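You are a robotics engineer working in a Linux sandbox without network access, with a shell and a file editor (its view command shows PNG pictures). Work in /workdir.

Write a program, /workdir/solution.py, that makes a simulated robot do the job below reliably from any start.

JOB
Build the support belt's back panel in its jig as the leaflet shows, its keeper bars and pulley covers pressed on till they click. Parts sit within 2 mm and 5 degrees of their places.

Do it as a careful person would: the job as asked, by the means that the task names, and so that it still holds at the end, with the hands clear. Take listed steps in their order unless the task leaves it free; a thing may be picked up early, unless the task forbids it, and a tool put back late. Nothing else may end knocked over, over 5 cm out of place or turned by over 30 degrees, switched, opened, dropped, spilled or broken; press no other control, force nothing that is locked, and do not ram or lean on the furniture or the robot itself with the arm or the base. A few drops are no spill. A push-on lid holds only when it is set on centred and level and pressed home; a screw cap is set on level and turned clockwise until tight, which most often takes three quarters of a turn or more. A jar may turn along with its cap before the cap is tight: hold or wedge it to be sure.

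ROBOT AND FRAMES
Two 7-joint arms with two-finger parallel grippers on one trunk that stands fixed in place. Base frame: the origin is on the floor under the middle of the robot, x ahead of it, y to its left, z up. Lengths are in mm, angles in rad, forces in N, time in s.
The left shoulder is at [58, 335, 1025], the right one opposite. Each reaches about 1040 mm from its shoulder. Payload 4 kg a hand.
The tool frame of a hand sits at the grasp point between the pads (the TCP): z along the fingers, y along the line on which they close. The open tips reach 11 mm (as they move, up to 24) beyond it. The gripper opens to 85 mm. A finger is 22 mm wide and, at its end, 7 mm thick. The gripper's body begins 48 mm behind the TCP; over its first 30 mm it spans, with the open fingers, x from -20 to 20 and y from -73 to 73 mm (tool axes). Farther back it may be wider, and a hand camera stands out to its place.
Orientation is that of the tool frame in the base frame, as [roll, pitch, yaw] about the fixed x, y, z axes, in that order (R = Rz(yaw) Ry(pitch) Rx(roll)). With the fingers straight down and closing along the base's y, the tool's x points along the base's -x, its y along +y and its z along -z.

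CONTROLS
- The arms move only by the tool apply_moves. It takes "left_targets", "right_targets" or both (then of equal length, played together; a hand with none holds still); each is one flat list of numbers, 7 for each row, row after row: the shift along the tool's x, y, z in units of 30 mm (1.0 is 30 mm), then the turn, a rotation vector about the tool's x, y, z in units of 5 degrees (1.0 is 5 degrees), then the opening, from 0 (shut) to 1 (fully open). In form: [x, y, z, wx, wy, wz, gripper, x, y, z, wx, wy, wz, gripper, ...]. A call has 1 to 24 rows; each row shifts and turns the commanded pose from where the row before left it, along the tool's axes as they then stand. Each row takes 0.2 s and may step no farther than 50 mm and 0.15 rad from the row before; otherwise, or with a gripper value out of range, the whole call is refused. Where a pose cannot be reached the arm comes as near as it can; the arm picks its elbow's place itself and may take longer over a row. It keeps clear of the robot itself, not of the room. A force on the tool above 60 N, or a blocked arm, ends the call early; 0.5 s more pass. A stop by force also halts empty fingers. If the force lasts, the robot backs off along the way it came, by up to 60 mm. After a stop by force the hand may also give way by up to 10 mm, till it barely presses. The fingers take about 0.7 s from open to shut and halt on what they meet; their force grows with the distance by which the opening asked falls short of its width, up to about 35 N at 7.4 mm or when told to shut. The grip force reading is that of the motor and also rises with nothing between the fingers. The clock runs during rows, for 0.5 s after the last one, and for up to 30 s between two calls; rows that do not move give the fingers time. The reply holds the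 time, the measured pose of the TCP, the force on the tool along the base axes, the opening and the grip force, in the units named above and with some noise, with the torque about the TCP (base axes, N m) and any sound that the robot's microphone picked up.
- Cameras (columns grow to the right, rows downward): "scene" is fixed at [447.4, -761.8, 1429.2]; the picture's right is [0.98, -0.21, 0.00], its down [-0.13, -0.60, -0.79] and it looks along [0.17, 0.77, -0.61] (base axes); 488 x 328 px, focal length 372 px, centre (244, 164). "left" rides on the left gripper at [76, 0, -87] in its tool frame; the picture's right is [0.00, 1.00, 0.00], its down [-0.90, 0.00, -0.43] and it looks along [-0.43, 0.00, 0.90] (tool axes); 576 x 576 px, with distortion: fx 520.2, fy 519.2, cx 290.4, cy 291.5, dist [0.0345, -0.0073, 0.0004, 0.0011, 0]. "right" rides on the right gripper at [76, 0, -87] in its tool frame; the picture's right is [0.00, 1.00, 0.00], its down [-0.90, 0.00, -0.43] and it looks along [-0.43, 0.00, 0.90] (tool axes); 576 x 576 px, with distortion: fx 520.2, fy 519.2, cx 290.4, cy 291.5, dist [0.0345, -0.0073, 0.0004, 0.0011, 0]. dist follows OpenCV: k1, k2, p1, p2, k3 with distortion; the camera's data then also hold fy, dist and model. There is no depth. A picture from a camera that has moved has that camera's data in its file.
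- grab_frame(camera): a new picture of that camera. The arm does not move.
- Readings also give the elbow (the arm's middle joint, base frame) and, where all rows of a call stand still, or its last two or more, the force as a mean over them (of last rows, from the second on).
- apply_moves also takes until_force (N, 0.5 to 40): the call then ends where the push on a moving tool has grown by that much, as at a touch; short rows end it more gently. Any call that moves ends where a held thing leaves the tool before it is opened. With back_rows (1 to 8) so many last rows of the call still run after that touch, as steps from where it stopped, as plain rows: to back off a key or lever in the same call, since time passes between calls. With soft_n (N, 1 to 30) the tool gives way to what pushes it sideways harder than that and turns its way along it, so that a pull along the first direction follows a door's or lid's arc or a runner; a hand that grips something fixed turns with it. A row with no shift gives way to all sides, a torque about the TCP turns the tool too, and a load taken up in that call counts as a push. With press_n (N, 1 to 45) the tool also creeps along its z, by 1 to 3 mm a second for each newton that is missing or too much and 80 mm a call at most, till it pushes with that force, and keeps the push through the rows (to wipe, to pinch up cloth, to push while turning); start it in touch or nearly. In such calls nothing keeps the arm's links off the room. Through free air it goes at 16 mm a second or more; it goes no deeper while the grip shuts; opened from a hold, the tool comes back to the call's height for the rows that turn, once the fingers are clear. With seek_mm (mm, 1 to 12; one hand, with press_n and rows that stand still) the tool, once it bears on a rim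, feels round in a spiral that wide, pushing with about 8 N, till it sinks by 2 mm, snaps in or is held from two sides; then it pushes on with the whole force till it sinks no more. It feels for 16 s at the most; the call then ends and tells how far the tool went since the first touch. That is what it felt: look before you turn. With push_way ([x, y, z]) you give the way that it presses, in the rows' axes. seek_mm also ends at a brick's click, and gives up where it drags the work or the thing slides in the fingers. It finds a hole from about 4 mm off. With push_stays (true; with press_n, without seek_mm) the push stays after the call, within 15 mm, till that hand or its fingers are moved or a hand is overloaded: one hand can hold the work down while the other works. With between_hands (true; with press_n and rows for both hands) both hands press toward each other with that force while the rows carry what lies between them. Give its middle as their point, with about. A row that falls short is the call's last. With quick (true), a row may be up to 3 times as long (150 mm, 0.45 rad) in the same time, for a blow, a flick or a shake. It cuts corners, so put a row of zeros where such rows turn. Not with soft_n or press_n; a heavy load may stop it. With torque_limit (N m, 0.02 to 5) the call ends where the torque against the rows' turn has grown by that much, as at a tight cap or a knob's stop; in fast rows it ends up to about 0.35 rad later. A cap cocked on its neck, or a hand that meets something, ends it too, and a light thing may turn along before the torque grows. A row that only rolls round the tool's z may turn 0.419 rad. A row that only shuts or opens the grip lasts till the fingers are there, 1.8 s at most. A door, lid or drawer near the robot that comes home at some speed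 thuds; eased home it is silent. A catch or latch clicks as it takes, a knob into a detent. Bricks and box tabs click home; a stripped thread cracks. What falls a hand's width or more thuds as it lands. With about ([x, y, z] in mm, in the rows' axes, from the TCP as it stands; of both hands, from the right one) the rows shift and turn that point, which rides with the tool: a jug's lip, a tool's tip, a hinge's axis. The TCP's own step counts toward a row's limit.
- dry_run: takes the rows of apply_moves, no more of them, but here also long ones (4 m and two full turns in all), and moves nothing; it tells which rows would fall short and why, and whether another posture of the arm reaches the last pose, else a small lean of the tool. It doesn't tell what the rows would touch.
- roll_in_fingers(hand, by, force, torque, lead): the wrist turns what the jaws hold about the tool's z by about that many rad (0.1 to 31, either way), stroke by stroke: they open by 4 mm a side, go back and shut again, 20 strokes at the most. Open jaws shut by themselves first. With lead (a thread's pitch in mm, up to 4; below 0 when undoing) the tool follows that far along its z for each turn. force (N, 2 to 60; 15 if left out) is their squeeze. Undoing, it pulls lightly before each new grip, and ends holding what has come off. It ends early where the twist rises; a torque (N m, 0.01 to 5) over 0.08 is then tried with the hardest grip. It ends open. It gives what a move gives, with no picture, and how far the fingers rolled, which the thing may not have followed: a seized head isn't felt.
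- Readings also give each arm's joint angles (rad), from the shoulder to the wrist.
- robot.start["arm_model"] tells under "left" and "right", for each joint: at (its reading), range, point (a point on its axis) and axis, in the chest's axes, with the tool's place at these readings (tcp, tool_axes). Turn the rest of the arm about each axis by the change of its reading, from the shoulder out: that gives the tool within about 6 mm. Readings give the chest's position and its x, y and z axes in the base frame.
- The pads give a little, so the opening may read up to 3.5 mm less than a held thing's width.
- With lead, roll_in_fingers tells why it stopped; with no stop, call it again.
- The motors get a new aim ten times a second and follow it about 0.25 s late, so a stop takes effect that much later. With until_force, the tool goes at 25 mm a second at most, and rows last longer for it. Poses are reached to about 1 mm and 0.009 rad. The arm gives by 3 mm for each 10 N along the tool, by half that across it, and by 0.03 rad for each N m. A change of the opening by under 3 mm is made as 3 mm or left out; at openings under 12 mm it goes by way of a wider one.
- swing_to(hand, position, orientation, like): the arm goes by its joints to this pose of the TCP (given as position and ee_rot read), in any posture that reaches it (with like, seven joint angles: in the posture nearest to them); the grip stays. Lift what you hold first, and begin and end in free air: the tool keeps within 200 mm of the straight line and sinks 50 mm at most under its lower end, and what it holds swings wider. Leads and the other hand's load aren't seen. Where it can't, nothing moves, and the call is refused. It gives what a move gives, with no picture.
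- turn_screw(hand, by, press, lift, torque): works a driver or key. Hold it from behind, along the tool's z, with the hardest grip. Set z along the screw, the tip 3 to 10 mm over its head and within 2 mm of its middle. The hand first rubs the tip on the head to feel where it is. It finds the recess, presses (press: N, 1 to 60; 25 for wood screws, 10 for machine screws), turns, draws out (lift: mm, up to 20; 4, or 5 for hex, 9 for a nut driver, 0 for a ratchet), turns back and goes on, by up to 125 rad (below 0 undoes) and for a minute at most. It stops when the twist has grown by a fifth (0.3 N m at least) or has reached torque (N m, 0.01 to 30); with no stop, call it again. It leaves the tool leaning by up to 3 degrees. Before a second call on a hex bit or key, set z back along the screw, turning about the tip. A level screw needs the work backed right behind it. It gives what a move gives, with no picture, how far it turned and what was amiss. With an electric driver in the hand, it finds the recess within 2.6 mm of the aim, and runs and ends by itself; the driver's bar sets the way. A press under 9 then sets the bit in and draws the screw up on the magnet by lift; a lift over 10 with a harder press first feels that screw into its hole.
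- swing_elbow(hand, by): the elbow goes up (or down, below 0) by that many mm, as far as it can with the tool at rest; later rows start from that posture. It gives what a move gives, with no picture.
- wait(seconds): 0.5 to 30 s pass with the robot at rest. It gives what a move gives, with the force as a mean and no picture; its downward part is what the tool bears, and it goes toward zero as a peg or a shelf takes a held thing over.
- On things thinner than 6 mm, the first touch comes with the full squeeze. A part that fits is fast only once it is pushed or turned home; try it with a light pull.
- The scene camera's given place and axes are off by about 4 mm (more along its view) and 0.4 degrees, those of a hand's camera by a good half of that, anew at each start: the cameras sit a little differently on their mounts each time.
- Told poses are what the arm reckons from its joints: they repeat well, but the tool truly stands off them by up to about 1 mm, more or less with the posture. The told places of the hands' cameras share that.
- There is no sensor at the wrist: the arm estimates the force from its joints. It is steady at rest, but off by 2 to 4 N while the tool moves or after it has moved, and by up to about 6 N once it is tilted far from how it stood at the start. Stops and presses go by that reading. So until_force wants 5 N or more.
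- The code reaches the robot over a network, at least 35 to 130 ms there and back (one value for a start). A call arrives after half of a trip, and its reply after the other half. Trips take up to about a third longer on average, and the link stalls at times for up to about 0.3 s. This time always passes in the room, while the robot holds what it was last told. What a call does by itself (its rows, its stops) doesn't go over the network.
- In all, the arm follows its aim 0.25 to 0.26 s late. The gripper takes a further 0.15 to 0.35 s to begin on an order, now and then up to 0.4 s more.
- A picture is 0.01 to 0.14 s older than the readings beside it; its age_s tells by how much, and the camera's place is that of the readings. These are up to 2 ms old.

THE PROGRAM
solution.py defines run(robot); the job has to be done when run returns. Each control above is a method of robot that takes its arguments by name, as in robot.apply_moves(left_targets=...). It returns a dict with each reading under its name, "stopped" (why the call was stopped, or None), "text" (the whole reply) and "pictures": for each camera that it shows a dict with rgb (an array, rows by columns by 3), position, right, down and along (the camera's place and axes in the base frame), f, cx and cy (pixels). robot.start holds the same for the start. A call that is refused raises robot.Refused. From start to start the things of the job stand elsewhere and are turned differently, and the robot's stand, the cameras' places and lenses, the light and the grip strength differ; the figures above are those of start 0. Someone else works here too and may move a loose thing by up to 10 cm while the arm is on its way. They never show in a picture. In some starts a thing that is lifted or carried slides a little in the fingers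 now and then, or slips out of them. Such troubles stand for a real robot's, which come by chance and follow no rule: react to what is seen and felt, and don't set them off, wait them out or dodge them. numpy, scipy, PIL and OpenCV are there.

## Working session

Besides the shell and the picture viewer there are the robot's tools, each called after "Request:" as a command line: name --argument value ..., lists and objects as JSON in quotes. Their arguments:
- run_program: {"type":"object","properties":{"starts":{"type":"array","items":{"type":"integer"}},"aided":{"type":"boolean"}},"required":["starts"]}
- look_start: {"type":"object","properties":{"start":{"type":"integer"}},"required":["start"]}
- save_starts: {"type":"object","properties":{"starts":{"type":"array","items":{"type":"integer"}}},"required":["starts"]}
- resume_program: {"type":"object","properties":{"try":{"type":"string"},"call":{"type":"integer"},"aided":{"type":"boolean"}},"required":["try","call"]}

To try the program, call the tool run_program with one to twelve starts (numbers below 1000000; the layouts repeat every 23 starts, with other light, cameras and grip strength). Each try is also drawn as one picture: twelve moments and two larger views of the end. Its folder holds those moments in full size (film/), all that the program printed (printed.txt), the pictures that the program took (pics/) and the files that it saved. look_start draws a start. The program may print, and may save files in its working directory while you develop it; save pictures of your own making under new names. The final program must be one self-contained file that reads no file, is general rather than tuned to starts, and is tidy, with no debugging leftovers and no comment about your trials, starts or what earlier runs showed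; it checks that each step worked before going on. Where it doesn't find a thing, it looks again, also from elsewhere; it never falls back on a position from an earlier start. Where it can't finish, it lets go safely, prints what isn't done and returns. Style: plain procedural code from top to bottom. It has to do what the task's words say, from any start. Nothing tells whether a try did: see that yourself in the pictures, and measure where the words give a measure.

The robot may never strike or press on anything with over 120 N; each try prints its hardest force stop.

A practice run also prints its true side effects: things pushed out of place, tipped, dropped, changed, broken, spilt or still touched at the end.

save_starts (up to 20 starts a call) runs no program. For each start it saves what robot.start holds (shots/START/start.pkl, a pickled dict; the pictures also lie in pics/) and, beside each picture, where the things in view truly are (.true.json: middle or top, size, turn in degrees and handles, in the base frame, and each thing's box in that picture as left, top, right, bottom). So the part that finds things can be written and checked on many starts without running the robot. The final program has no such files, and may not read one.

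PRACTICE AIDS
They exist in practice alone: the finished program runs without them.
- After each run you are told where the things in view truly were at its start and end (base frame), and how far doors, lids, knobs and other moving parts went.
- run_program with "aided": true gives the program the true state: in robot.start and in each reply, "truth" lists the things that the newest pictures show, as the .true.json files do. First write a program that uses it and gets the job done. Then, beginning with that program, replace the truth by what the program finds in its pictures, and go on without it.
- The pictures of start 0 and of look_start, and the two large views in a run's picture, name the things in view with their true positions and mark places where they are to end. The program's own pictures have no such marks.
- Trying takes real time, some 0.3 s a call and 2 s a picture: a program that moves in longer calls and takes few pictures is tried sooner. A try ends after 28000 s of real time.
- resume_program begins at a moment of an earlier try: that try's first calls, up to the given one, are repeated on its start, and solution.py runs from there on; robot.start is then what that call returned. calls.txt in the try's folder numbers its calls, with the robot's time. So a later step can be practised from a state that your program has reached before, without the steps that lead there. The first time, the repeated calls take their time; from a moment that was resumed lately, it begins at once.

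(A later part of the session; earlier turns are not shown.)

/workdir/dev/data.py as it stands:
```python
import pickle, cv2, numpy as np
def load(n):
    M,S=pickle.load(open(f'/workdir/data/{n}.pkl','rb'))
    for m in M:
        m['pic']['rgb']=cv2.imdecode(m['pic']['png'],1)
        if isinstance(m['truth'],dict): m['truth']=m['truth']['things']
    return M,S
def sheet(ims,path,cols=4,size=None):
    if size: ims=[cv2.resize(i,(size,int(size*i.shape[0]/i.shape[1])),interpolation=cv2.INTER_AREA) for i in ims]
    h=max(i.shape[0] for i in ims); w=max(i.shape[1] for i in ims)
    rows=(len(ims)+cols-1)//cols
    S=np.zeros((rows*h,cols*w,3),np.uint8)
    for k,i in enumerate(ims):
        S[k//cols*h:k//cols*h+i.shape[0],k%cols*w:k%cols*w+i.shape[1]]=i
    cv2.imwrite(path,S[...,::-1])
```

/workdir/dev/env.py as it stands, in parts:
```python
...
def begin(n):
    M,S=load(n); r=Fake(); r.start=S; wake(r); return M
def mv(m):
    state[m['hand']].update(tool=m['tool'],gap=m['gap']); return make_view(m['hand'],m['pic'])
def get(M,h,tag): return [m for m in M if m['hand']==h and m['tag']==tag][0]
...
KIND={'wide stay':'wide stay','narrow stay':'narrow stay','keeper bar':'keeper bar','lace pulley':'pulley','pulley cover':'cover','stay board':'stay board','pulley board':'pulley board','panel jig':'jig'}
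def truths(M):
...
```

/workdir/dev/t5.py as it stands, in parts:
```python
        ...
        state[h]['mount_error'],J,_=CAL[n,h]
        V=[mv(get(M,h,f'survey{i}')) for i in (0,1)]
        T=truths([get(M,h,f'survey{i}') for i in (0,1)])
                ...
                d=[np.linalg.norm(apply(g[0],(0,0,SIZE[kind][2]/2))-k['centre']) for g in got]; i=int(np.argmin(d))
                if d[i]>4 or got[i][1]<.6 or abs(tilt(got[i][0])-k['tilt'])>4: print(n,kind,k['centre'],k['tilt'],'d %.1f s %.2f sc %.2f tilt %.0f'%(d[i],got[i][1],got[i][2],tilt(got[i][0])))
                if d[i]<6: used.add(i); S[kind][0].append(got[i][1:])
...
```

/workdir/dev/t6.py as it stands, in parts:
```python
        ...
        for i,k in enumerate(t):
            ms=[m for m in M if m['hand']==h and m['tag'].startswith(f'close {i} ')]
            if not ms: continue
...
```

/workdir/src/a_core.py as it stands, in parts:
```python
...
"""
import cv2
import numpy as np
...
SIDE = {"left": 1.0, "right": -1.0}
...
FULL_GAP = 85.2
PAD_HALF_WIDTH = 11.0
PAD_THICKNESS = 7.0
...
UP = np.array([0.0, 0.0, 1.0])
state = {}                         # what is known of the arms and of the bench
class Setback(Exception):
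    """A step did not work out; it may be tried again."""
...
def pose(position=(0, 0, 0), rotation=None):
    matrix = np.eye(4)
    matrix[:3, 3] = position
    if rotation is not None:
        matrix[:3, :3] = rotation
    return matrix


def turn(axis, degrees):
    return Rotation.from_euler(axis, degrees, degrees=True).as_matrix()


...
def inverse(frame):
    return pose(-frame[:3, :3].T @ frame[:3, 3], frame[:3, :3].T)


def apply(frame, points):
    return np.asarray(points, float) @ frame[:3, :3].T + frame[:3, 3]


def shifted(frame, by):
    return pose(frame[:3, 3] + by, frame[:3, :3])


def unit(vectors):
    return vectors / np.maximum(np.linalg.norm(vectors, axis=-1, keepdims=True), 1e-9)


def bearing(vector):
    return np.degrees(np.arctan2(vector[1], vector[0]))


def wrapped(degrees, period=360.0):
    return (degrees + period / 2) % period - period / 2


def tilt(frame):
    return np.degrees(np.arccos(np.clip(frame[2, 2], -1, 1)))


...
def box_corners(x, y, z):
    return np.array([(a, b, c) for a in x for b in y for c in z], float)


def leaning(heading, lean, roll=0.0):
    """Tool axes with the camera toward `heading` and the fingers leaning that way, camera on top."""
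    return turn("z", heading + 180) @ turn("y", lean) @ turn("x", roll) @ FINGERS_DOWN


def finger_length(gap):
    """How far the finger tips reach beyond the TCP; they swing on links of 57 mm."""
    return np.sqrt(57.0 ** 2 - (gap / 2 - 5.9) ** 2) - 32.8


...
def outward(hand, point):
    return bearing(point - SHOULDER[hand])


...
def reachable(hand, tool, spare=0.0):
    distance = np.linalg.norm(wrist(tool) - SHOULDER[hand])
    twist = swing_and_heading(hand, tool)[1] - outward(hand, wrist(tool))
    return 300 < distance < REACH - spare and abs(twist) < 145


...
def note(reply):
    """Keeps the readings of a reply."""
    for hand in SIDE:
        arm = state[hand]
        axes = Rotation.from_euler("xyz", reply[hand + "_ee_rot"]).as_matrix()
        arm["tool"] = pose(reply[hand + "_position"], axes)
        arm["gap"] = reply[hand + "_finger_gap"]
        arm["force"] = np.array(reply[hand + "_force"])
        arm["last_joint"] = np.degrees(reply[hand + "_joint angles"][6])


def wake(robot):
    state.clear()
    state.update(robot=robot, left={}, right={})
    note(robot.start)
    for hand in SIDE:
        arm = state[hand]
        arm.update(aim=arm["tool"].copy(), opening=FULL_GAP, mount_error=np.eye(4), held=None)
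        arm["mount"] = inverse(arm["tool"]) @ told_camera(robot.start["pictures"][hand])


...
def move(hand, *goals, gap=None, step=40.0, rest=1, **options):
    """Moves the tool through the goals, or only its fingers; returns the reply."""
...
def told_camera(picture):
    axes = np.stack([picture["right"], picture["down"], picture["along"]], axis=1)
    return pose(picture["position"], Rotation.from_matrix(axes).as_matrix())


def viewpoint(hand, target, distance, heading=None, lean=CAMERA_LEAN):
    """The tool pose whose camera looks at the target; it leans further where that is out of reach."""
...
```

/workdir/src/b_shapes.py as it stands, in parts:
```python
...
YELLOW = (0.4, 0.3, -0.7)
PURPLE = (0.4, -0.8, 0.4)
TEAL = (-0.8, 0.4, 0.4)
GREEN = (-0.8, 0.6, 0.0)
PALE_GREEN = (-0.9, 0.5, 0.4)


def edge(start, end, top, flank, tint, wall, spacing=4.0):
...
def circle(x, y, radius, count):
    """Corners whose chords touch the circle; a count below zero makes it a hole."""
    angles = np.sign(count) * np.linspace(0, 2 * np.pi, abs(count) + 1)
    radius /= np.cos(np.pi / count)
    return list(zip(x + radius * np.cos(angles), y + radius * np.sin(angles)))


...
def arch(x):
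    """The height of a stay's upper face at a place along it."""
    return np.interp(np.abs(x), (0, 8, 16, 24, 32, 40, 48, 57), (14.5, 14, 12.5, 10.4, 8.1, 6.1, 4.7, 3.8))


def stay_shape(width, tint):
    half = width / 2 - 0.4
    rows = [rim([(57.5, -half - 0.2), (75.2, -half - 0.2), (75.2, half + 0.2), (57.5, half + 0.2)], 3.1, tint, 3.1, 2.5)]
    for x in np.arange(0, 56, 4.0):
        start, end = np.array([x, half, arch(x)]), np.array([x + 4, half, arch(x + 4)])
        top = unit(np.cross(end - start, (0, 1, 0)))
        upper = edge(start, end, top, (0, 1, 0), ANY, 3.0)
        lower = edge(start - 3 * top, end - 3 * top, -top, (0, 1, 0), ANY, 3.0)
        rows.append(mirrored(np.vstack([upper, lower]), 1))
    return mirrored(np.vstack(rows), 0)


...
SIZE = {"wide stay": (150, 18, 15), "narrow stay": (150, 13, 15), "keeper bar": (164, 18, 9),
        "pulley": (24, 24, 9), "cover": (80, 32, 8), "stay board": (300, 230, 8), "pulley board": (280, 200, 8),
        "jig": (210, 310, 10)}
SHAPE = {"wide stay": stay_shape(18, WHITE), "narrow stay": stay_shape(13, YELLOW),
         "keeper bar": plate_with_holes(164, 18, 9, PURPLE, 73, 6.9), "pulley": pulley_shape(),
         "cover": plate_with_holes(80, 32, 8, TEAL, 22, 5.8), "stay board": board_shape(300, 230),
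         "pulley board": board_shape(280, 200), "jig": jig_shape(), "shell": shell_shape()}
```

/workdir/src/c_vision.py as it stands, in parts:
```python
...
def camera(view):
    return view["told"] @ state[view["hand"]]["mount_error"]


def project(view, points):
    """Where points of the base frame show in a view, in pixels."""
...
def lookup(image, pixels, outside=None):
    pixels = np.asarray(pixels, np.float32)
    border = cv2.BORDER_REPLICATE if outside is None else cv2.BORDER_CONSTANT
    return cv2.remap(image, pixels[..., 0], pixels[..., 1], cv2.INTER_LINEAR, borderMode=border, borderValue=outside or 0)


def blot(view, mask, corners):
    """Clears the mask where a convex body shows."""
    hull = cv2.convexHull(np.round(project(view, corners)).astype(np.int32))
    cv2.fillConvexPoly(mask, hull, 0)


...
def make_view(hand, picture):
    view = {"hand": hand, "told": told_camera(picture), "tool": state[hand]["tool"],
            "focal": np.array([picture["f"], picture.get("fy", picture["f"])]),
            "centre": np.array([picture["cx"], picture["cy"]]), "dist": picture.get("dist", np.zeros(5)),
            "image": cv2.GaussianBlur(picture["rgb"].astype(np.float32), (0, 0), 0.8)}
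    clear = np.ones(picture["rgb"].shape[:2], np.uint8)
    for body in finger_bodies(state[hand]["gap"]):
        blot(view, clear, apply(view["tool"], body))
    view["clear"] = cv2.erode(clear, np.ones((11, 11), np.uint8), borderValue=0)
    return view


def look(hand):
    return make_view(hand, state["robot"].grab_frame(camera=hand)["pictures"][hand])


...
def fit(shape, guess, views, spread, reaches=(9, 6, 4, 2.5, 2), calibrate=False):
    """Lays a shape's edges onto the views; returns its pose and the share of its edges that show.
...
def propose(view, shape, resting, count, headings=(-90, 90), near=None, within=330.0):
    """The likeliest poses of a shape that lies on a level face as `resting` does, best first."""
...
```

View /tmp/a.png

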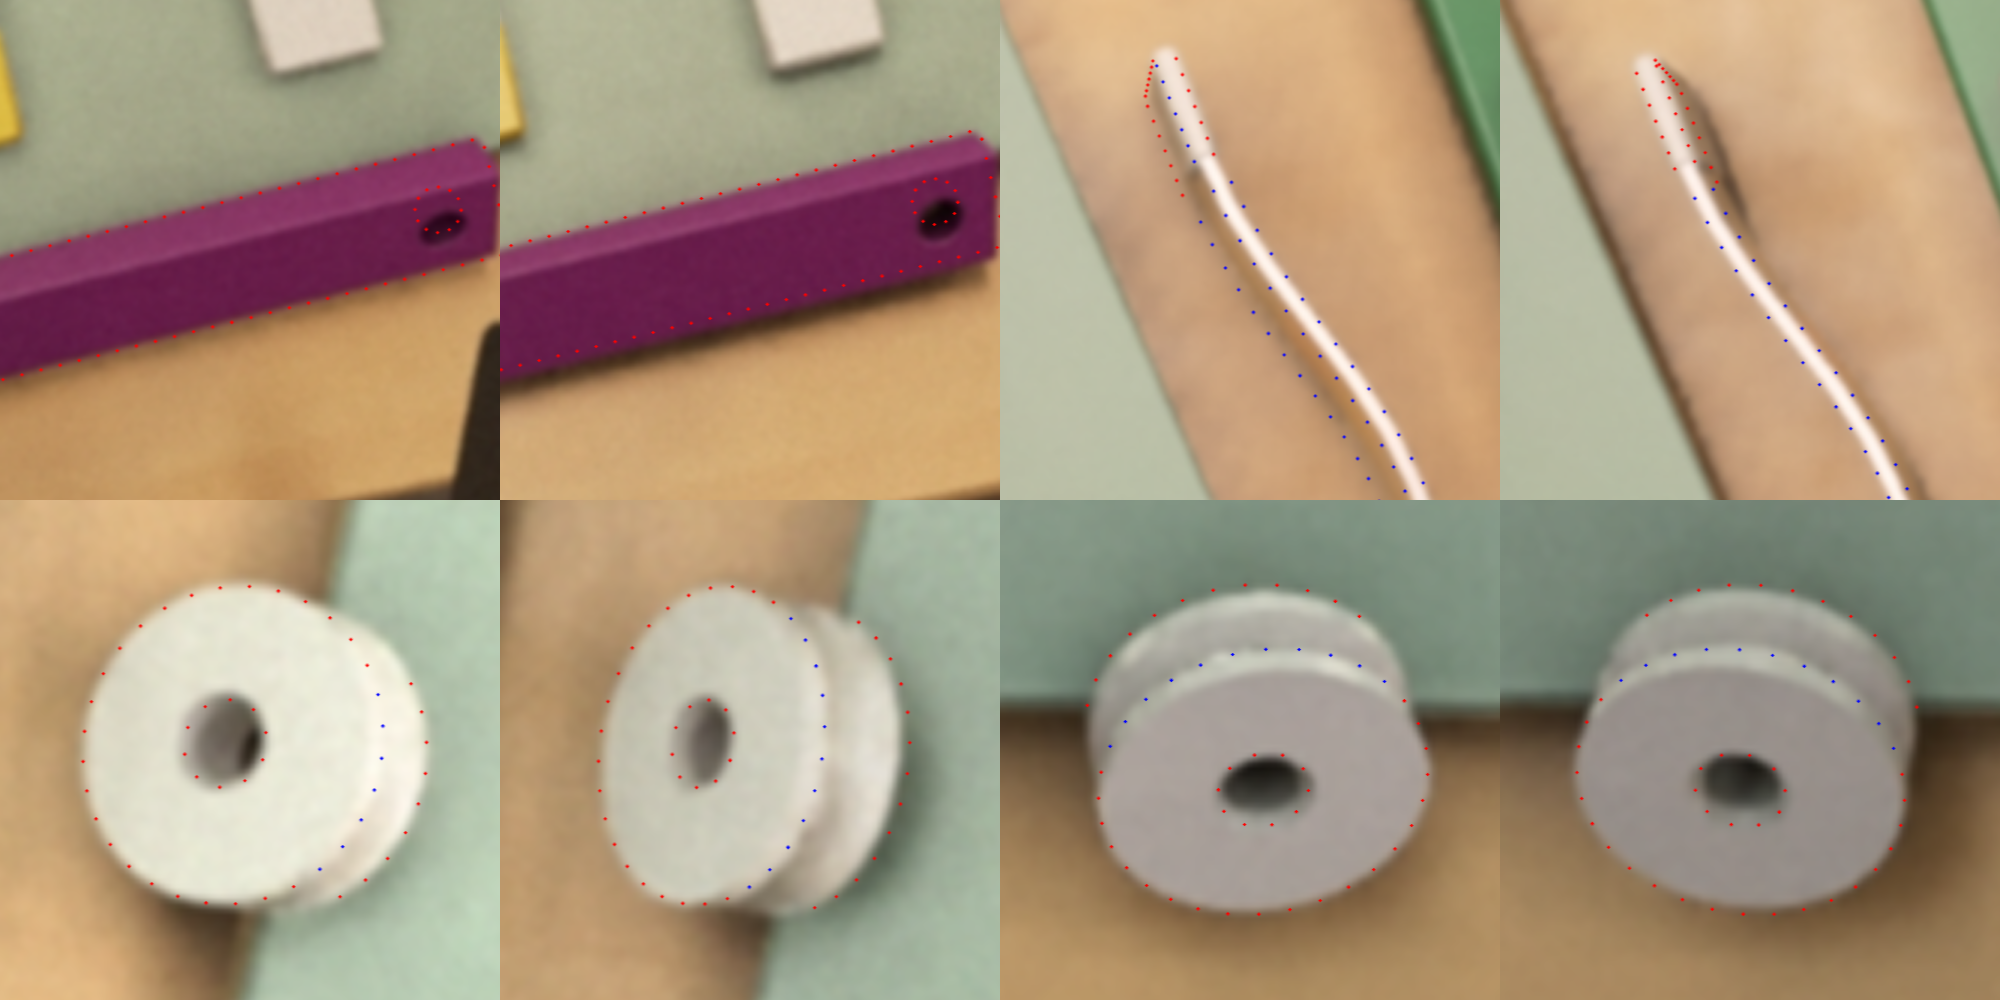

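```bash
cd /workdir; python - <<'E'
s=open('src/b_shapes.py').read()
s=s.replace("ANY, 3.0)","ANY, STRIP)").replace("start - 3 * top, end - 3 * top","start - STRIP * top, end - STRIP * top")
s=s.replace("PALE_GREEN = (-0.9, 0.5, 0.4)\n","PALE_GREEN = (-0.9, 0.5, 0.4)\nSTRIP = 1.6                        # the thickness of a stay\n")
s+='''

def bodies_of(kind):
    """A thing as a few convex bodies, for keeping the fingers off it."""
    length, width, height = SIZE[kind]
    sides = (-width / 2, width / 2)
    if kind == "pulley":
        return [np.array([(x, y, z) for x, y in circle(0, 0, 12, 12) for z in (0, height)])]
    if kind in STAYS:
        cuts = (-75, -52, -38, -24, 24, 38, 52, 75)
        return [box_corners((a, b), sides, (0, arch(np.clip(0, a, b)) + 0.5)) for a, b in zip(cuts, cuts[1:])]
    bodies = [box_corners((-length / 2, length / 2), sides, (0, height))]
    if kind == "jig":
        quarter = [((0, 86), (0, 136), 14), ((61, 79), (0, 82), 18), ((66, 72), (70, 76), 26), ((19, 25), (105, 111), 31),
                   ((0, 4), (101, 115), 24), ((86, 98), (40, 80), 16), ((0, 30), (136, 148), 16)]
        bodies += [box_corners(x, y, (0, top)) * (a, b, 1) for x, y, top in quarter for a in (1, -1) for b in (1, -1)]
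    return bodies


# ---------------------------------------------------------------- the job

STAYS = ("wide stay", "narrow stay")
BOARD = {"left": "stay board", "right": "pulley board"}
KINDS = {"left": ("wide stay", "narrow stay", "keeper bar"), "right": ("pulley", "cover")}
CLICKS = ("keeper bar", "cover")
# The height in the jig at which a part first meets its slot, posts or pins.
ENTRY = {"wide stay": 18.0, "narrow stay": 18.0, "keeper bar": 26.0, "pulley": 31.0, "cover": 31.0}
# The leaflet's steps in their order: what goes where in the jig's frame.
STEPS = [("wide stay", pose((0, -19, 14))), ("wide stay", pose((0, 19, 14))),
         ("narrow stay", pose((0, -54, 14))), ("narrow stay", pose((0, 54, 14))),
         ("keeper bar", pose((69, 0, 18), turn("z", 90))), ("keeper bar", pose((-69, 0, 18), turn("z", 90))),
         ("pulley", pose((22, 108, 15))), ("pulley", pose((-22, 108, 15))),
         ("pulley", pose((22, -108, 15))), ("pulley", pose((-22, -108, 15))),
         ("cover", pose((0, 108, 24.5))), ("cover", pose((0, -108, 24.5)))]
'''
open('src/b_shapes.py','w').write(s)
s=open('src/c_vision.py').read()
s=s.replace('''    view = {"hand": hand, "told": told_camera(picture), "tool": state[hand]["tool"],
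''','''    told = told_camera(picture)
    view = {"hand": hand, "told": told, "tool": told @ inverse(state[hand]["mount"]),
''')
open('src/c_vision.py','w').write(s)
s=open('src/a_core.py').read()
s=s.replace('''    """Keeps the readings of a reply."""
''','''    """Keeps the readings of a reply, and whether a click was heard."""
    sounds = " ".join(line for line in reply.get("text", "").splitlines() if line.startswith("heard"))
    state["clicked"] |= "snap" in sounds or "click" in sounds
''').replace("state.update(robot=robot, left={}, right={})","state.update(robot=robot, left={}, right={}, clicked=False, done=[])")
open('src/a_core.py','w').write(s)
E
cat > src/d_find.py <<'E'


# ---------------------------------------------------------------- finding things

LEVEL = 0.01                       # a spread in degrees that keeps a fit level
BENCH_MIDDLE = np.array([720.0, 0.0, 740.0])       # where the search for the jig begins


def upright(frame):
    """The same level pose, with x pointing away from the robot."""
    return pose(frame[:3, 3], turn("z", wrapped(bearing(frame[:3, 0]), 180)))


def middle(kind, frame):
    return apply(frame, (0, 0, SIZE[kind][2] / 2))


def blot_held(view):
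    """Hides what the hand holds from the search for other things."""
    held = state[view["hand"]]["held"]
    view = dict(view, clear=view["clear"].copy())
    if held:
        length, width, height = SIZE[held["kind"]]
        corners = box_corners((-length / 2 - 3, length / 2 + 3), (-width / 2 - 2, width / 2 + 2), (0, height))
        blot(view, view["clear"], apply(view["tool"] @ held["pose"], corners))
    return view


def find_jig(hand, around, heights):
    """Searches the bench for the jig from above, from one place after another."""
    for aside in ((0, 0), (-80, 160), (-80, -160), (60, 0), (-80, 320 * SIDE[hand])):
        move(hand, viewpoint(hand, around + (*aside, 0), 450))
        view = blot_held(look(hand))
        found = [propose(view, SHAPE["jig"], pose((0, 0, height)), 1)[0] for height in heights]
        guess, score = max(found, key=lambda entry: entry[1])
        jig, support = fit(SHAPE["jig"], guess, [view], (10, 10, 20, LEVEL, LEVEL, 3))
        if score > 0.5 and support > 0.5:
            return upright(jig), view
    raise Setback("the jig was not found")


def calibrate(hand):
    """Finds the jig, and from several views of it how the camera really sits on the hand."""
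    arm, side = state[hand], SIDE[hand]
    arm["mount_error"] = np.eye(4)
    move(hand, gap=FULL_GAP)
    jig, view = find_jig(hand, BENCH_MIDDLE, BENCH_MIDDLE[2] + np.arange(-45, 46, 15))
    views, ahead = [view], outward(hand, jig[:3, 3])
    for aside, distance, heading, lean in (((0, 0), 300, 0, 25), ((0, 50), 230, -55, 28), ((0, 0), 260, 0, 50),
                                           ((0, 50), 230, 55, 28), ((-30, 50), 230, 0, 12)):
        target = jig[:3, 3] + (aside[0], side * aside[1], 13)
        move(hand, viewpoint(hand, target, distance, ahead + side * heading, lean))
        views.append(look(hand))
    jig, support = fit(SHAPE["jig"], jig, views, (10, 10, 20, LEVEL, LEVEL, 3), (14, 10, 7, 5, 4, 3, 2, 2), calibrate=True)
    if support < 0.72:
        raise Setback("the views of the jig did not agree")
    arm["jig"], arm["table"] = jig, jig[2, 3]


def shell_in(views, spread=2.0):
    """The pose of the shell, which has play in the jig, or None if it is not where it was."""
    arm = state[views[0]["hand"]]
    views = [blot_held(view) for view in views]
    for view in views:
        for kind, seat in state["done"]:
            for body in bodies_of(kind):
                blot(view, view["clear"], apply(arm["jig"] @ seat, body * (1.02, 1.15, 1)))
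    guess = upright(pose((*arm["jig"][:2, 3], arm["table"]), arm["jig"][:3, :3]))
    jig, support = fit(SHAPE["jig"], guess, views, (spread, spread, 0.6, 0.1, 0.1, spread / 2), (6 * spread, 4 * spread, 5, 3))
    shell, shell_support = fit(SHAPE["shell"], jig, views, (1, 1, 0.5, 0.1, 0.1, 0.5), (5, 3, 2.5, 2))
    if max(support, shell_support) < 0.5:
        return None
    arm["jig"] = shell
    return shell


def refind_jig(hand):
    arm = state[hand]
    arm["jig"] = find_jig(hand, arm["jig"][:3, 3], [arm["table"]])[0]
    arm["jig"][2, 3] = arm["table"]


def coloured_right(kind, view, frame):
    """Whether a part's upper face has the colour of its kind; a stay's is told by its tips."""
    length, width, _ = SIZE[kind]
    spots = [(a * length * (0.44 if kind in STAYS else 0.3), b * width * 0.15, 3 if kind in STAYS else 8.5)
             for a in (-1.08, -0.92, 0.92, 1.08) for b in (-1, 1)]
    if tilt(frame) > 60:
        spots = [(x, np.sign(frame[2, 1]) * width / 2, z / 2) for x, _, z in spots]
    pixels = project(view, apply(frame, spots))[None]
    colours = lookup(view["image"], pixels)[0][lookup(view["clear"], pixels, outside=0)[0] > 0]
    if not len(colours):
        return False
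    colour = np.median(colours, axis=0)
    hue = colour / max(colour.mean(), 1)
    if kind in ("wide stay", "pulley"):
        return np.ptp(hue) < 0.3 and colour.mean() > 100
    return hue @ {"narrow stay": YELLOW, "keeper bar": PURPLE, "cover": TEAL}[kind] > (0.12 if kind == "keeper bar" else 0.22)


def lying(kind, level, on_side):
    """How a part rests on a level, and the headings that look different."""
    _, width, height = SIZE[kind]
    if on_side:
        return pose((0, height / 2, level + width / 2), turn("x", 90)), (0, 360)
    return pose((0, 0, level)), (0, 1) if kind == "pulley" else (-90, 90)


def is_mounted(hand, kind, frame):
    for done_kind, seat in state["done"]:
        offset = apply(inverse(state[hand]["jig"] @ seat), middle(kind, frame))
        if (done_kind == kind or kind in STAYS and done_kind in STAYS) and np.hypot(offset[0] / 4, offset[1]) < 9:
            return True
    return False


def survey(hand, target):
    """Looks down on the bench; returns the loose parts and the board that show, the plainest first."""
    arm = state[hand]
    move(hand, viewpoint(hand, target, 520, 0), gap=FULL_GAP)
    view = look(hand)
    found = []
    for kind in KINDS[hand]:
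        for on_side in (False, True) if kind != "pulley" else (False,):
            resting, headings = lying(kind, arm["table"] + (4 if on_side else 8), on_side)
            for guess, score in propose(view, SHAPE[kind], resting, 8 if kind == "pulley" else 5, headings):
                frame, support = fit(SHAPE[kind], guess, [view], (3, 3, 2, 3, 1, 3), (4, 3, 2))
                if score > 0.55 and coloured_right(kind, view, frame) and not is_mounted(hand, kind, frame):
                    found.append({"kind": kind, "pose": frame, "score": (score + support) / 2 - 0.1 * on_side})
    things = []
    for thing in sorted(found, key=lambda entry: -entry["score"]):
        if thing["score"] > 0.5 and not any(overlap(thing, other) for other in things):
            things.append(thing)
    guess, score = propose(view, SHAPE[BOARD[hand]], pose((0, 0, arm["table"])), 1, near=target, within=150)[0]
    if score > 0.6 and np.linalg.norm((guess - arm["jig"])[:2, 3]) > 190:
        arm["board"] = fit(SHAPE[BOARD[hand]], guess, [view], (5, 5, 0.3, LEVEL, LEVEL, 2))[0]
    return things


def overlap(thing, other):
    """Whether two sightings lie along each other so closely that they are of one thing."""
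    length, width, _ = SIZE[other["kind"]]
    offset = middle(thing["kind"], thing["pose"]) - middle(other["kind"], other["pose"])
    along = unit(other["pose"][:2, 0])
    parallel = other["kind"] == "pulley" or abs(along @ unit(thing["pose"][:2, 0])) > 0.9
    return (parallel and abs(offset[:2] @ along) < 0.7 * length and abs(offset[:2] @ along[::-1] * 1) * 0
            + abs(offset[0] * along[1] - offset[1] * along[0]) < width / 2 + 7 and abs(offset[:2] @ along) < 0.7 * length)


def two_views(hand, kind, frame):
    """Two close views of a part, from either side of it."""
    target = middle(kind, frame)
    across = bearing(frame[:3, 0]) if kind != "pulley" else outward(hand, target)
    views = []
    for sign in (1, -1):
        aside = sign * 40 * turn("z", across)[:, 1]
        move(hand, viewpoint(hand, target + aside, 200 + SIZE[kind][0] / 4), gap=FULL_GAP)
        views.append(look(hand))
    return views


def measure(views, kind, rough, within=14.0):
    """The exact pose of a part that is roughly known, tilted or not, and how well it fits."""
    length, _, height = SIZE[kind]
    on_side = tilt(rough) > 60
    table, near = state[views[0]["hand"]]["table"], middle(kind, rough)
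    heading = bearing(rough[:3, 0]) + 180 * (on_side and rough[2, 1] < 0)
    found = []
    for level in table + np.array([0, 8, 16, 26]):
        resting, headings = lying(kind, level, on_side)
        headings = headings if kind == "pulley" else (heading - 9, heading + 9)
        found += propose(views[0], SHAPE[kind], resting, 1, headings, near, within)
    pitch = np.degrees(np.arcsin(min(13 / length, 0.55)))
    tilts = [(0, 0)] + [(roll, slope) for roll in (0, 32, -32) for slope in (0, pitch, -pitch) if roll or slope]
    centre = pose((0, 0, height / 2))
    fits = []
    for rank, (guess, _) in enumerate(sorted(found, key=lambda entry: -entry[1])):
        for angles in tilts if rank < 2 and not on_side else tilts[:1]:
            start = guess @ centre @ pose(rotation=turn("xy", angles)) @ inverse(centre)
            fits.append(fit(SHAPE[kind], start, views, (4, 4, 5, 15, 15, 5)))
            if fits[-1][1] > 0.82:
                return fits[-1]
    return max(fits, key=lambda entry: entry[1])


def inspect(hand, part, things):
    """Measures a part and its neighbours from close by; tells whether it really is there."""
    arm = state[hand]
    views = two_views(hand, part["kind"], part["pose"])
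    frame, support = measure(views, part["kind"], part["pose"])
    if support < 0.58 or not -4 < middle(part["kind"], frame)[2] - arm["table"] < 50:
        return False
    part["pose"] = frame
    for thing in things:
        reach = 60 + (SIZE[thing["kind"]][0] + SIZE[part["kind"]][0]) / 4
        if thing is not part and np.linalg.norm((thing["pose"] - frame)[:2, 3]) < reach:
            better, support = measure(views, thing["kind"], thing["pose"], 8.0)
            if support > 0.65:
                thing["pose"] = better
    if "board" in arm:
        board, support = fit(SHAPE[BOARD[hand]], arm["board"], views, (1.5, 1.5, 0.3, LEVEL, LEVEL, 0.5), (6, 4, 3))
        if support > 0.6:
            arm["board"] = board
    return coloured_right(part["kind"], views[0], frame) or coloured_right(part["kind"], views[1], frame)
E
python - <<'E'
s=open('/workdir/src/d_find.py').read()
a=s.index('    along = unit(other["pose"][:2, 0])'); b=s.index('def two_views')
s=s[:a]+'''    along, across, _ = np.abs(offset @ turn("z", bearing(other["pose"][:3, 0])))
    parallel = other["kind"] == "pulley" or abs(thing["pose"][:3, 0] @ other["pose"][:3, 0]) > 0.9
    return parallel and along < 0.7 * length and across < width / 2 + 7


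'''+s[b:]
open('/workdir/src/d_find.py','w').write(s)
E
cat > src/e_plan.py <<'E'


# ---------------------------------------------------------------- planning grips

MAP_CORNER = np.array([380.0, -700.0])
MAP_SIZE = (720, 1400)             # cells of 1 mm
CARRY = 50.0                       # the height over the table at which parts are carried


def height_map(hand, things):
    """How high the bench is at each place: table, board, jig, what is mounted, loose things, leaflet."""
    arm = state[hand]
    heights = np.full(MAP_SIZE, arm["table"], np.float32)
    placed = [("jig", arm["jig"])] + [(kind, arm["jig"] @ seat) for kind, seat in state["done"]]
    placed += [(thing["kind"], thing["pose"]) for thing in things]
    if "board" in arm:
        placed.append((BOARD[hand], arm["board"]))
    bodies = [apply(frame, body) for kind, frame in placed for body in bodies_of(kind)]
    x, y, z = arm["jig"][:3, 3]
    bodies += [box_corners((x + 112 + back, 1100), (y - 290, y + 290), (z + 2.2 * back + 10,)) for back in range(0, 130, 5)]
    for body in sorted(bodies, key=lambda corners: corners[:, 2].max()):
        hull = cv2.convexHull(np.round(8 * (body[:, :2] - MAP_CORNER)[:, ::-1]).astype(np.int32))
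        cv2.fillConvexPoly(heights, hull, float(body[:, 2].max()), shift=3)
    return cv2.dilate(heights, np.ones((3, 3), np.uint8))


def clearance(heights, points):
    cells = np.clip(np.round(points[:, :2] - MAP_CORNER).astype(int), 0, np.array(MAP_SIZE) - 1)
    return np.min(points[:, 2] - heights[cells[:, 0], cells[:, 1]])


@functools.lru_cache(maxsize=None)
def hand_points(*gaps):
    """Points on the outside of the hand in the tool frame, with the fingers at each of the gaps."""
    points = [(x, y, z) for x, y, z in box_corners((-20, 0, 20), (-68, -45, 45, 68), (-55,))]
    points += [(x, y, z) for x, y, z in box_corners((-45, 0, 45), (-45, 0, 45), (-110, -300))]
    points += [(x, y, z) for x, y, z in box_corners((60, 100), (-25, 25), (-72,))]
    for gap in gaps:
        tip, half = finger_length(gap), gap / 2
        finger = [(x, half + out, tip) for x in np.linspace(-11, 11, 9) for out in (0, 3.5, PAD_THICKNESS)]
        finger += [(x, half + out, tip - up) for x in (-11, 11) for out in (0, PAD_THICKNESS) for up in range(4, 38, 4)]
        finger += [(x * wide, half + out, tip - up) for x in (-1, 0, 1)
                   for wide, out, up in ((7, 12, 8), (8, 14, 14), (10, 17, 24), (14, 24, 42))]
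        points += finger + [(x, -y, z) for x, y, z in finger]
    return np.array(points, float)


def hand_fits(hand, heights, tool, gaps, room=1.0):
    """Whether the hand can stand there, and above there, without touching anything."""
    return (clearance(heights, apply(tool, hand_points(*gaps))) > room
            and reachable(hand, tool) and reachable(hand, shifted(tool, 30 * UP)))


def grip_pose(heading, lean, roll, offset, top, depth, width):
    """A tool pose on a bar that lies along x: the pads reach `depth` below its top at `offset`."""
    axes = turn("z", heading) @ turn("x", roll) @ leaning(0, lean)
    tip = finger_length(width)
    touch = axes @ (-7 * np.clip(lean / 20, -1, 1), 0, tip)
    lowest = min((axes @ (x, 0, tip))[2] for x in (-PAD_HALF_WIDTH, PAD_HALF_WIDTH))
    aside = turn("z", heading) @ (offset, np.tan(np.radians(roll)) * depth / 2, 0)
    return pose((aside[0] - touch[0], aside[1] - touch[1], top - depth - lowest), axes)


def seat_ways(hand, kind, seat, held, heights):
    """The cheapest way to bring a part so held onto its seat: its cost and its pose in the jig's frame."""
    length, width, height = SIZE[kind]
    front = apply(inverse(state[hand]["mount"]) @ held, (np.sign(held[0, 0]) * length / 2, 0, height / 2))
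    if abs(front[1] / front[2]) > 0.5:
        return np.inf, None
    best = np.inf, None
    for roll in (0, 2, 4, 6, 8, 10, 12, 14) if kind == "keeper bar" else (0,):
        for heading in range(0, 360, 15) if kind == "pulley" else (0, 180):
            for sign in (1, -1) if roll else (1,):
                lift = width / 2 * np.sin(np.radians(roll))
                way = seat @ pose((0, 0, lift), turn("z", heading) @ turn("x", sign * roll))
                tool = state[hand]["jig"] @ way @ inverse(held)
                if hand_fits(hand, heights, tool, (width, width + 6), 0.3):
                    cost = roll / 2.5 + abs(wrapped(bearing(tool[:3, 0]) - outward(hand, tool[:3, 3]))) / 200
                    best = min(best, (cost, way), key=lambda entry: entry[0])
        if best[1] is not None:
            break
    return best


def grip_choices(kind, on_side):
    """The grips that may be tried on a part, as cost, lean, offset, depth, roll and room per side."""
    length, width, height = SIZE[kind]
    reach = 0 if kind == "pulley" or on_side else 16 if kind in STAYS else length / 2 - 8
    offsets = np.arange(-(reach // 8), reach // 8 + 1) * 8
    deepest = min(width - 2, 12) if on_side else 8 if kind in STAYS else height - 1.5
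    leans = np.arange(-30, 51, 5)
    choices = [(abs(lean - 27) / 12 + abs(offset) / (length / 6) + less / 1.5 + abs(roll) / 4 + (6 - room) / 2,
                lean, offset, deepest - less, roll, room)
               for lean in leans for offset in offsets for less in (0, 1.5, 3)
               for roll in (0, 4, -4, 8, -8, 13, -13, 18, -18, 24, -24) for room in (6, 4, 2.5)]
    return sorted(choices)


def plan_grip(hand, part, seat, things):
    """The best grip on a part. One that cannot serve for mounting it serves to lay it down elsewhere."""
    kind, frame = part["kind"], part["pose"]
    _, width, height = SIZE[kind]
    heights = height_map(hand, [thing for thing in things if thing is not part])
    on_side = tilt(frame) > 60
    if on_side:
        up = np.sign(frame[2, 1])
        pinch, height, width = (arch(0) - STRIP / 2, width, STRIP) if kind in STAYS else (height / 2, width, height)
        frame = frame @ pose((0, -up * height / 2, pinch), turn("x", -90 * up))
    seat_costs, best = {}, {"cost": np.inf}
    for cost, lean, offset, depth, roll, room in grip_choices(kind, on_side):
        if cost >= best["cost"]:
            break
        top = arch(offset) + 0.5 if kind in STAYS and not on_side else height
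        for heading in range(0, 360, 15) if kind == "pulley" else (0, 180):
            grip = grip_pose(heading, lean, roll, offset, top, depth, width)
            tool = frame @ grip
            gap = round(width * np.cos(np.radians(roll)) + depth * abs(np.sin(np.radians(roll))) + 2 * room)
            if tool[2, 2] > -0.55 or not hand_fits(hand, heights, tool, (width, gap)):
                continue
            if not hand_fits(hand, heights, shifted(tool, 8 * way_out(tool)), (gap,)):
                continue
            if (lean, offset, depth) not in seat_costs:
                square = inverse(grip_pose(0, lean, 0, offset, top, depth, width))
                seat_costs[lean, offset, depth] = seat_ways(hand, kind, seat, square, heights)[0] if lean >= 15 else np.inf
            mounting = np.inf if on_side or abs(roll) > 4 else seat_costs[lean, offset, depth]
            twist = abs(wrapped(bearing(tool[:3, 0]) - outward(hand, tool[:3, 3])))
            total = cost + min(mounting, 9.0) + twist / 200 + abs(tool[2, 1]) * 2
            if total < best["cost"]:
                best = {"cost": total, "tool": tool, "gap": gap, "width": width, "direct": mounting <= 9.0}
    return best if "tool" in best else None


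def way_out(tool):
    """The most upward direction along the pads."""
    return unit(UP - tool[2, 1] * tool[:3, 1])


def plan_rest(hand, things):
    """A tool pose that lays the held part as flat as it can on a free, level place within easy reach."""
    arm = state[hand]
    kind, held, width = arm["held"]["kind"], arm["held"]["pose"], arm["held"]["width"]
    length, breadth, _ = SIZE[kind]
    heights = height_map(hand, things)
    known = [apply(arm["jig"], bodies_of("jig")[0])]
    known += [apply(arm["board"], bodies_of(BOARD[hand])[0])] if "board" in arm else []
    low, high = np.vstack(known).min(axis=0), np.vstack(known).max(axis=0)
    around = box_corners(np.linspace(-length / 2 - 4, length / 2 + 4, 24), np.linspace(-breadth / 2 - 14, breadth / 2 + 14, 9), (0,))
    corners = np.vstack(bodies_of(kind))
    here = (arm["tool"] @ held)[:3, 3]
    places = []
    for x, y, heading in itertools.product(np.arange(low[0], arm["jig"][0, 3], 10), np.arange(low[1], high[1], 12), range(0, 180, 30)):
        points = around @ turn("z", heading).T + (x, y, 0)
        if SIDE[hand] * (y - arm["jig"][1, 3]) > 0 and np.all(points[:, :2] > low[:2]) and np.all(points[:, :2] < high[:2]):
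            cells = np.round(points[:, :2] - MAP_CORNER).astype(int)
            levels = heights[cells[:, 0], cells[:, 1]]
            if np.ptp(levels) < 0.5 and levels.max() < arm["table"] + 9:
                places.append((np.hypot(x - here[0], y - here[1]) + abs(x - 630), x, y, heading, levels.max()))
    for slant in (0, 10, 20, 30, 36, 42):
        for _, x, y, heading, level in sorted(places)[:400]:
            for flip, angles in itertools.product((0, 180), {(slant, 0), (-slant, 0)}):
                frame = pose((x, y, level), turn("z", heading + flip) @ turn("xy", angles))
                tool = frame @ inverse(held)
                lift = 0.8 - clearance(heights, apply(frame, corners))
                drop = max(1.0 - clearance(heights, apply(shifted(tool, lift * UP), hand_points(width, width + 10))), 0)
                tool = shifted(tool, (lift + drop) * UP)
                if drop < 2 + slant / 8 and tool[2, 2] < -0.55 and reachable(hand, tool, 15):
                    return tool
    raise Setback(f"there is no free place to lay a {kind} down")
E
sed -i 's/^import cv2$/import functools\nimport itertools\n\nimport cv2/' src/a_core.py
cd dev; cat > t8.py <<'E'
from env import *
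CAL=pickle.load(open('cal.pkl','rb'))
import env
QUEUE=[]
env.move=lambda *a,**k:None
env.look=lambda h:mv(QUEUE.pop(0))
for n in [int(a) for a in sys.argv[1:]] or range(46,69):
    M=begin(n)
    for h in SIDE:
        arm=state[h]; arm['mount_error'],J,_=CAL[n,h]; arm['jig']=upright(J); arm['table']=J[2,3]; off=J[:3,3]-[*truths(M)['jig'][0]['centre'][:2],740]
        tgt=J[:3,3]+(-30,SIDE[h]*305,8); things=[]; t0=time.process_time()
        for i in (1,0):
            QUEUE[:]=[get(M,h,f'survey{i}')]; things+=survey(h,tgt)
        ts=(time.process_time()-t0)/2
        al=sorted(things,key=lambda t:-t['score']); things=[]
        for t in al:
            if not any(overlap(t,o) for o in things): things.append(t)
        t=get(M,h,'survey1')['truth']; used=set(); out=[]
        for i,k in enumerate(t):
            ms=[m for m in M if m['hand']==h and m['tag'].startswith(f'close {i} ')]
            if not ms: continue
            kind=KIND[k['name']]; c=[x for x in things if x['kind']==kind and np.linalg.norm(middle(kind,x['pose'])[:2]-k['centre'][:2])<12]
            if not c: print(n,'MISSED',k); continue
            part=c[0]; used.add(id(part)); QUEUE[:]=ms; t0=time.process_time()
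            ok=inspect(h,part,things); d=middle(kind,part['pose'])-off-k['centre']; t1=time.process_time()
            if not ok or np.linalg.norm(d)>2.5 or abs(tilt(part['pose'])-k['tilt'])>5: print(n,'BAD',kind,ok,d,'%.0f'%tilt(part['pose']),k['tilt'])
            out.append((part,k))
        for x in things:
            if id(x) not in used: print(n,'EXTRA',x['kind'],x['pose'][:3,3],'%.2f tilt %.0f'%(x['score'],tilt(x['pose'])))
        if 'board' not in arm: print(n,'NO BOARD')
        things=[p for p,k in out]
        for part,k in out:
            kind=part['kind']; idx=[i for i,s in enumerate(STEPS) if s[0]==kind][0]; state['done']=STEPS[:idx]
            rest=[x for x in things if KINDS[h].index(x['kind'])>=KINDS[h].index(kind)]
            t0=time.process_time(); p=plan_grip(h,part,STEPS[idx][1],rest); dt=time.process_time()-t0
            if p is None: print(n,'NO GRIP',kind,k['centre'],k['tilt'],'%.1fs'%dt); continue
            G=inverse(part['pose'])@p['tool']; msg=''
            if not p['direct']:
                arm['held']=dict(kind=kind,pose=inverse(G),width=p['width']); arm['tool']=p['tool']; t0=time.process_time()
                try: R=plan_rest(h,[x for x in rest if x is not part])@inverse(G); msg='rest %s tilt %.0f %.1fs'%(R[:3,3],tilt(R),time.process_time()-t0)
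                except Setback as e: msg=str(e)
                arm['held']=None
            if p['cost']>3.5: print(n,kind,k['centre'],k['tilt'],'cost %.1f'%p['cost'],p['direct'],'gap',p['gap'],'at',G[:3,3],'z',G[:3,2],'%.1fs'%dt,msg)
        state['done']=[]
print(ts)
E
timeout 560 python t8.py
```

```text
46 keeper bar [811.0, 409.0, 752.0] 0 cost 5.1 True gap 30 at [-8.1  -1.45 29.  ] z [ 0.57  0.06 -0.82] 1.3s 
47 keeper bar [791.0, 356.0, 752.0] 0 cost 8.1 True gap 30 at [-8.1  1.4 27.5] z [ 0.57 -0.06 -0.82] 4.9s 
47 NO GRIP keeper bar [868.0, 399.0, 752.0] 16 7.5s
48 keeper bar [731.0, 234.0, 752.0] 0 cost 5.9 True gap 30 at [-44.1   -0.    26.33] z [ 0.71 -0.   -0.71] 3.1s 
48 keeper bar [810.0, 241.0, 752.0] 0 cost 12.8 False gap 31 at [-3.85 -3.03 29.25] z [ 0.42  0.13 -0.9 ] 7.7s rest [638.1  241.21 747.68] tilt 0 0.2s
48 pulley [540.0, -327.0, 751.0] 41 cost 4.8 True gap 36 at [ 3.22 -2.46 30.72] z [-0.27  0.33 -0.9 ] 0.8s 
49 keeper bar [758.0, 270.0, 752.0] 0 cost 4.9 True gap 30 at [-8.1 -1.4 27.5] z [ 0.57  0.06 -0.82] 1.8s 
49 keeper bar [843.0, 307.0, 752.0] 12 cost 13.7 False gap 31 at [-10.14  -4.3   26.39] z [ 0.64  0.17 -0.75] 7.4s rest [632.93 304.36 748.37] tilt 10 0.2s
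50 keeper bar [761.0, 284.0, 752.0] 0 cost 3.9 True gap 30 at [-8.1   0.   27.56] z [ 0.57 -0.   -0.82] 1.1s 
50 keeper bar [840.0, 341.0, 744.0] 0 cost 19.1 False gap 24 at [-52.15  -5.06  30.33] z [-0.42  0.2  -0.88] 6.1s rest [635.27 339.69 746.73] tilt 0 0.1s
51 keeper bar [820.0, 376.0, 752.0] 0 cost 14.0 False gap 31 at [-6.83 -3.01 28.89] z [-0.26  0.13 -0.96] 6.5s rest [638.8  380.45 746.89] tilt 0 0.1s
52 keeper bar [743.0, 241.0, 752.0] 0 cost 5.4 True gap 30 at [-8.1   0.   27.56] z [ 0.57 -0.   -0.82] 3.0s 
52 keeper bar [790.0, 321.0, 752.0] 0 cost 5.3 True gap 30 at [-8.1   0.   27.56] z [ 0.57 -0.   -0.82] 2.4s 
53 keeper bar [760.0, 291.0, 752.0] 0 cost 3.9 True gap 30 at [-8.1   0.   27.56] z [ 0.57 -0.   -0.82] 1.0s 
53 keeper bar [805.0, 333.0, 752.0] 0 cost 3.8 True gap 30 at [-8.1   0.   27.56] z [ 0.57  0.   -0.82] 0.9s 
54 keeper bar [760.0, 180.0, 752.0] 0 cost 5.0 True gap 30 at [-10.14  -0.    27.04] z [ 0.64  0.   -0.77] 2.0s 
54 keeper bar [532.0, 231.0, 749.0] 38 cost 18.2 False gap 30 at [-3.85  9.09 28.71] z [ 0.42 -0.37 -0.83] 6.1s rest [628.18 227.8  749.32] tilt 10 0.2s
54 cover [546.0, -296.0, 750.0] 22 cost 4.5 True gap 44 at [ 3.5   1.56 30.2 ] z [-0.42 -0.06 -0.9 ] 0.3s 
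55 keeper bar [784.0, 464.0, 752.0] 0 cost 5.9 True gap 30 at [-36.15  -1.47  27.94] z [-0.42  0.06 -0.9 ] 2.2s 
57 keeper bar [811.0, 359.0, 752.0] 0 cost 13.3 False gap 31 at [-1.67  3.07 29.17] z [ 0.34 -0.13 -0.93] 7.3s rest [639.33 356.58 746.37] tilt 0 0.1s
58 keeper bar [774.0, 358.0, 752.0] 0 cost 5.9 True gap 30 at [ 8.1  -1.45 29.  ] z [-0.57  0.06 -0.82] 2.3s 
58 keeper bar [816.0, 259.0, 752.0] 0 cost 12.9 False gap 31 at [ 3.85  3.03 29.25] z [-0.42 -0.13 -0.9 ] 7.2s rest [634.98 254.83 747.1 ] tilt 0 0.1s
59 keeper bar [755.0, 255.0, 752.0] 0 cost 5.9 True gap 30 at [-8.1   0.   30.56] z [ 0.57 -0.   -0.82] 1.7s 
59 keeper bar [845.0, 318.0, 752.0] 7 cost 3.8 True gap 30 at [-8.1   0.   27.56] z [ 0.57  0.   -0.82] 0.7s 
60 BAD wide stay False [ 1.13 -0.28  5.63] 83 90
60 wide stay [696.0, 94.0, 749.0] 90 cost 9.5 False gap 14 at [-3.79 23.37 13.7 ] z [ 0.42 -0.91 -0.  ] 0.6s rest [669.32  85.39 745.37] tilt 42 0.2s
60 keeper bar [741.0, 234.0, 752.0] 0 cost 5.0 True gap 30 at [-10.14   0.    27.04] z [ 0.64 -0.   -0.77] 2.3s 
60 keeper bar [815.0, 312.0, 752.0] 0 cost 7.6 True gap 30 at [-8.1  -1.45 29.  ] z [ 0.57  0.06 -0.82] 3.8s 
60 BAD pulley True [-0.86  0.72  2.25] 1 0
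60 BAD pulley True [-0.56  1.4   2.91] 1 0
60 BAD pulley True [-0.78  1.54  2.39] 37 37
60 pulley [546.0, -315.0, 750.0] 37 cost 3.7 True gap 36 at [ 3.18 -2.49 29.22] z [-0.27  0.33 -0.9 ] 0.4s 
61 keeper bar [757.0, 216.0, 752.0] 0 cost 6.0 True gap 30 at [-10.14   0.    28.54] z [ 0.64 -0.   -0.77] 2.5s 
61 keeper bar [792.0, 286.0, 752.0] 0 cost 8.3 True gap 30 at [-2.    1.49 29.32] z [-0.5  -0.06 -0.86] 5.0s 
62 keeper bar [757.0, 282.0, 752.0] 0 cost 4.3 True gap 30 at [-6.    0.   27.88] z [ 0.5  -0.   -0.87] 1.3s 
62 keeper bar [838.0, 352.0, 752.0] 0 cost 15.4 False gap 31 at [-59.85  -4.72  27.33] z [ 0.42  0.2  -0.88] 7.8s rest [639.79 350.94 748.73] tilt 10 0.2s
64 keeper bar [746.0, 224.0, 752.0] 0 cost 5.0 True gap 30 at [-10.14  -0.    27.04] z [ 0.64 -0.   -0.77] 2.0s 
64 keeper bar [798.0, 228.0, 752.0] 0 cost 6.1 True gap 30 at [-10.14  -1.34  26.98] z [ 0.64  0.05 -0.76] 2.6s 
65 keeper bar [769.0, 257.0, 752.0] 0 cost 5.3 True gap 30 at [ 6.    1.44 27.82] z [-0.5  -0.06 -0.86] 1.9s 
65 keeper bar [821.0, 256.0, 752.0] 0 cost 14.0 False gap 31 at [ 9.17  3.01 28.89] z [-0.26 -0.13 -0.96] 6.5s rest [632.27 254.57 747.18] tilt 0 0.1s
66 keeper bar [824.0, 417.0, 752.0] 9 cost 3.9 True gap 30 at [ 2.    1.44 27.82] z [ 0.5  -0.06 -0.86] 0.6s 
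67 keeper bar [723.0, 425.0, 750.0] 33 cost 7.2 True gap 30 at [-24.1  -1.5  30.5] z [ 0.57  0.06 -0.82] 2.7s 
68 EXTRA narrow stay [748.55  61.54 731.04] 0.52 tilt 31
68 keeper bar [748.0, 191.0, 752.0] 0 cost 6.1 True gap 30 at [-10.14   0.    28.54] z [ 0.64 -0.   -0.77] 2.5s 
68 keeper bar [813.0, 271.0, 752.0] 0 cost 12.8 False gap 31 at [-3.85  3.03 29.25] z [ 0.42 -0.13 -0.9 ] 8.7s rest [632.2  265.32 747.53] tilt 0 0.1s
1.0359882739999762
```

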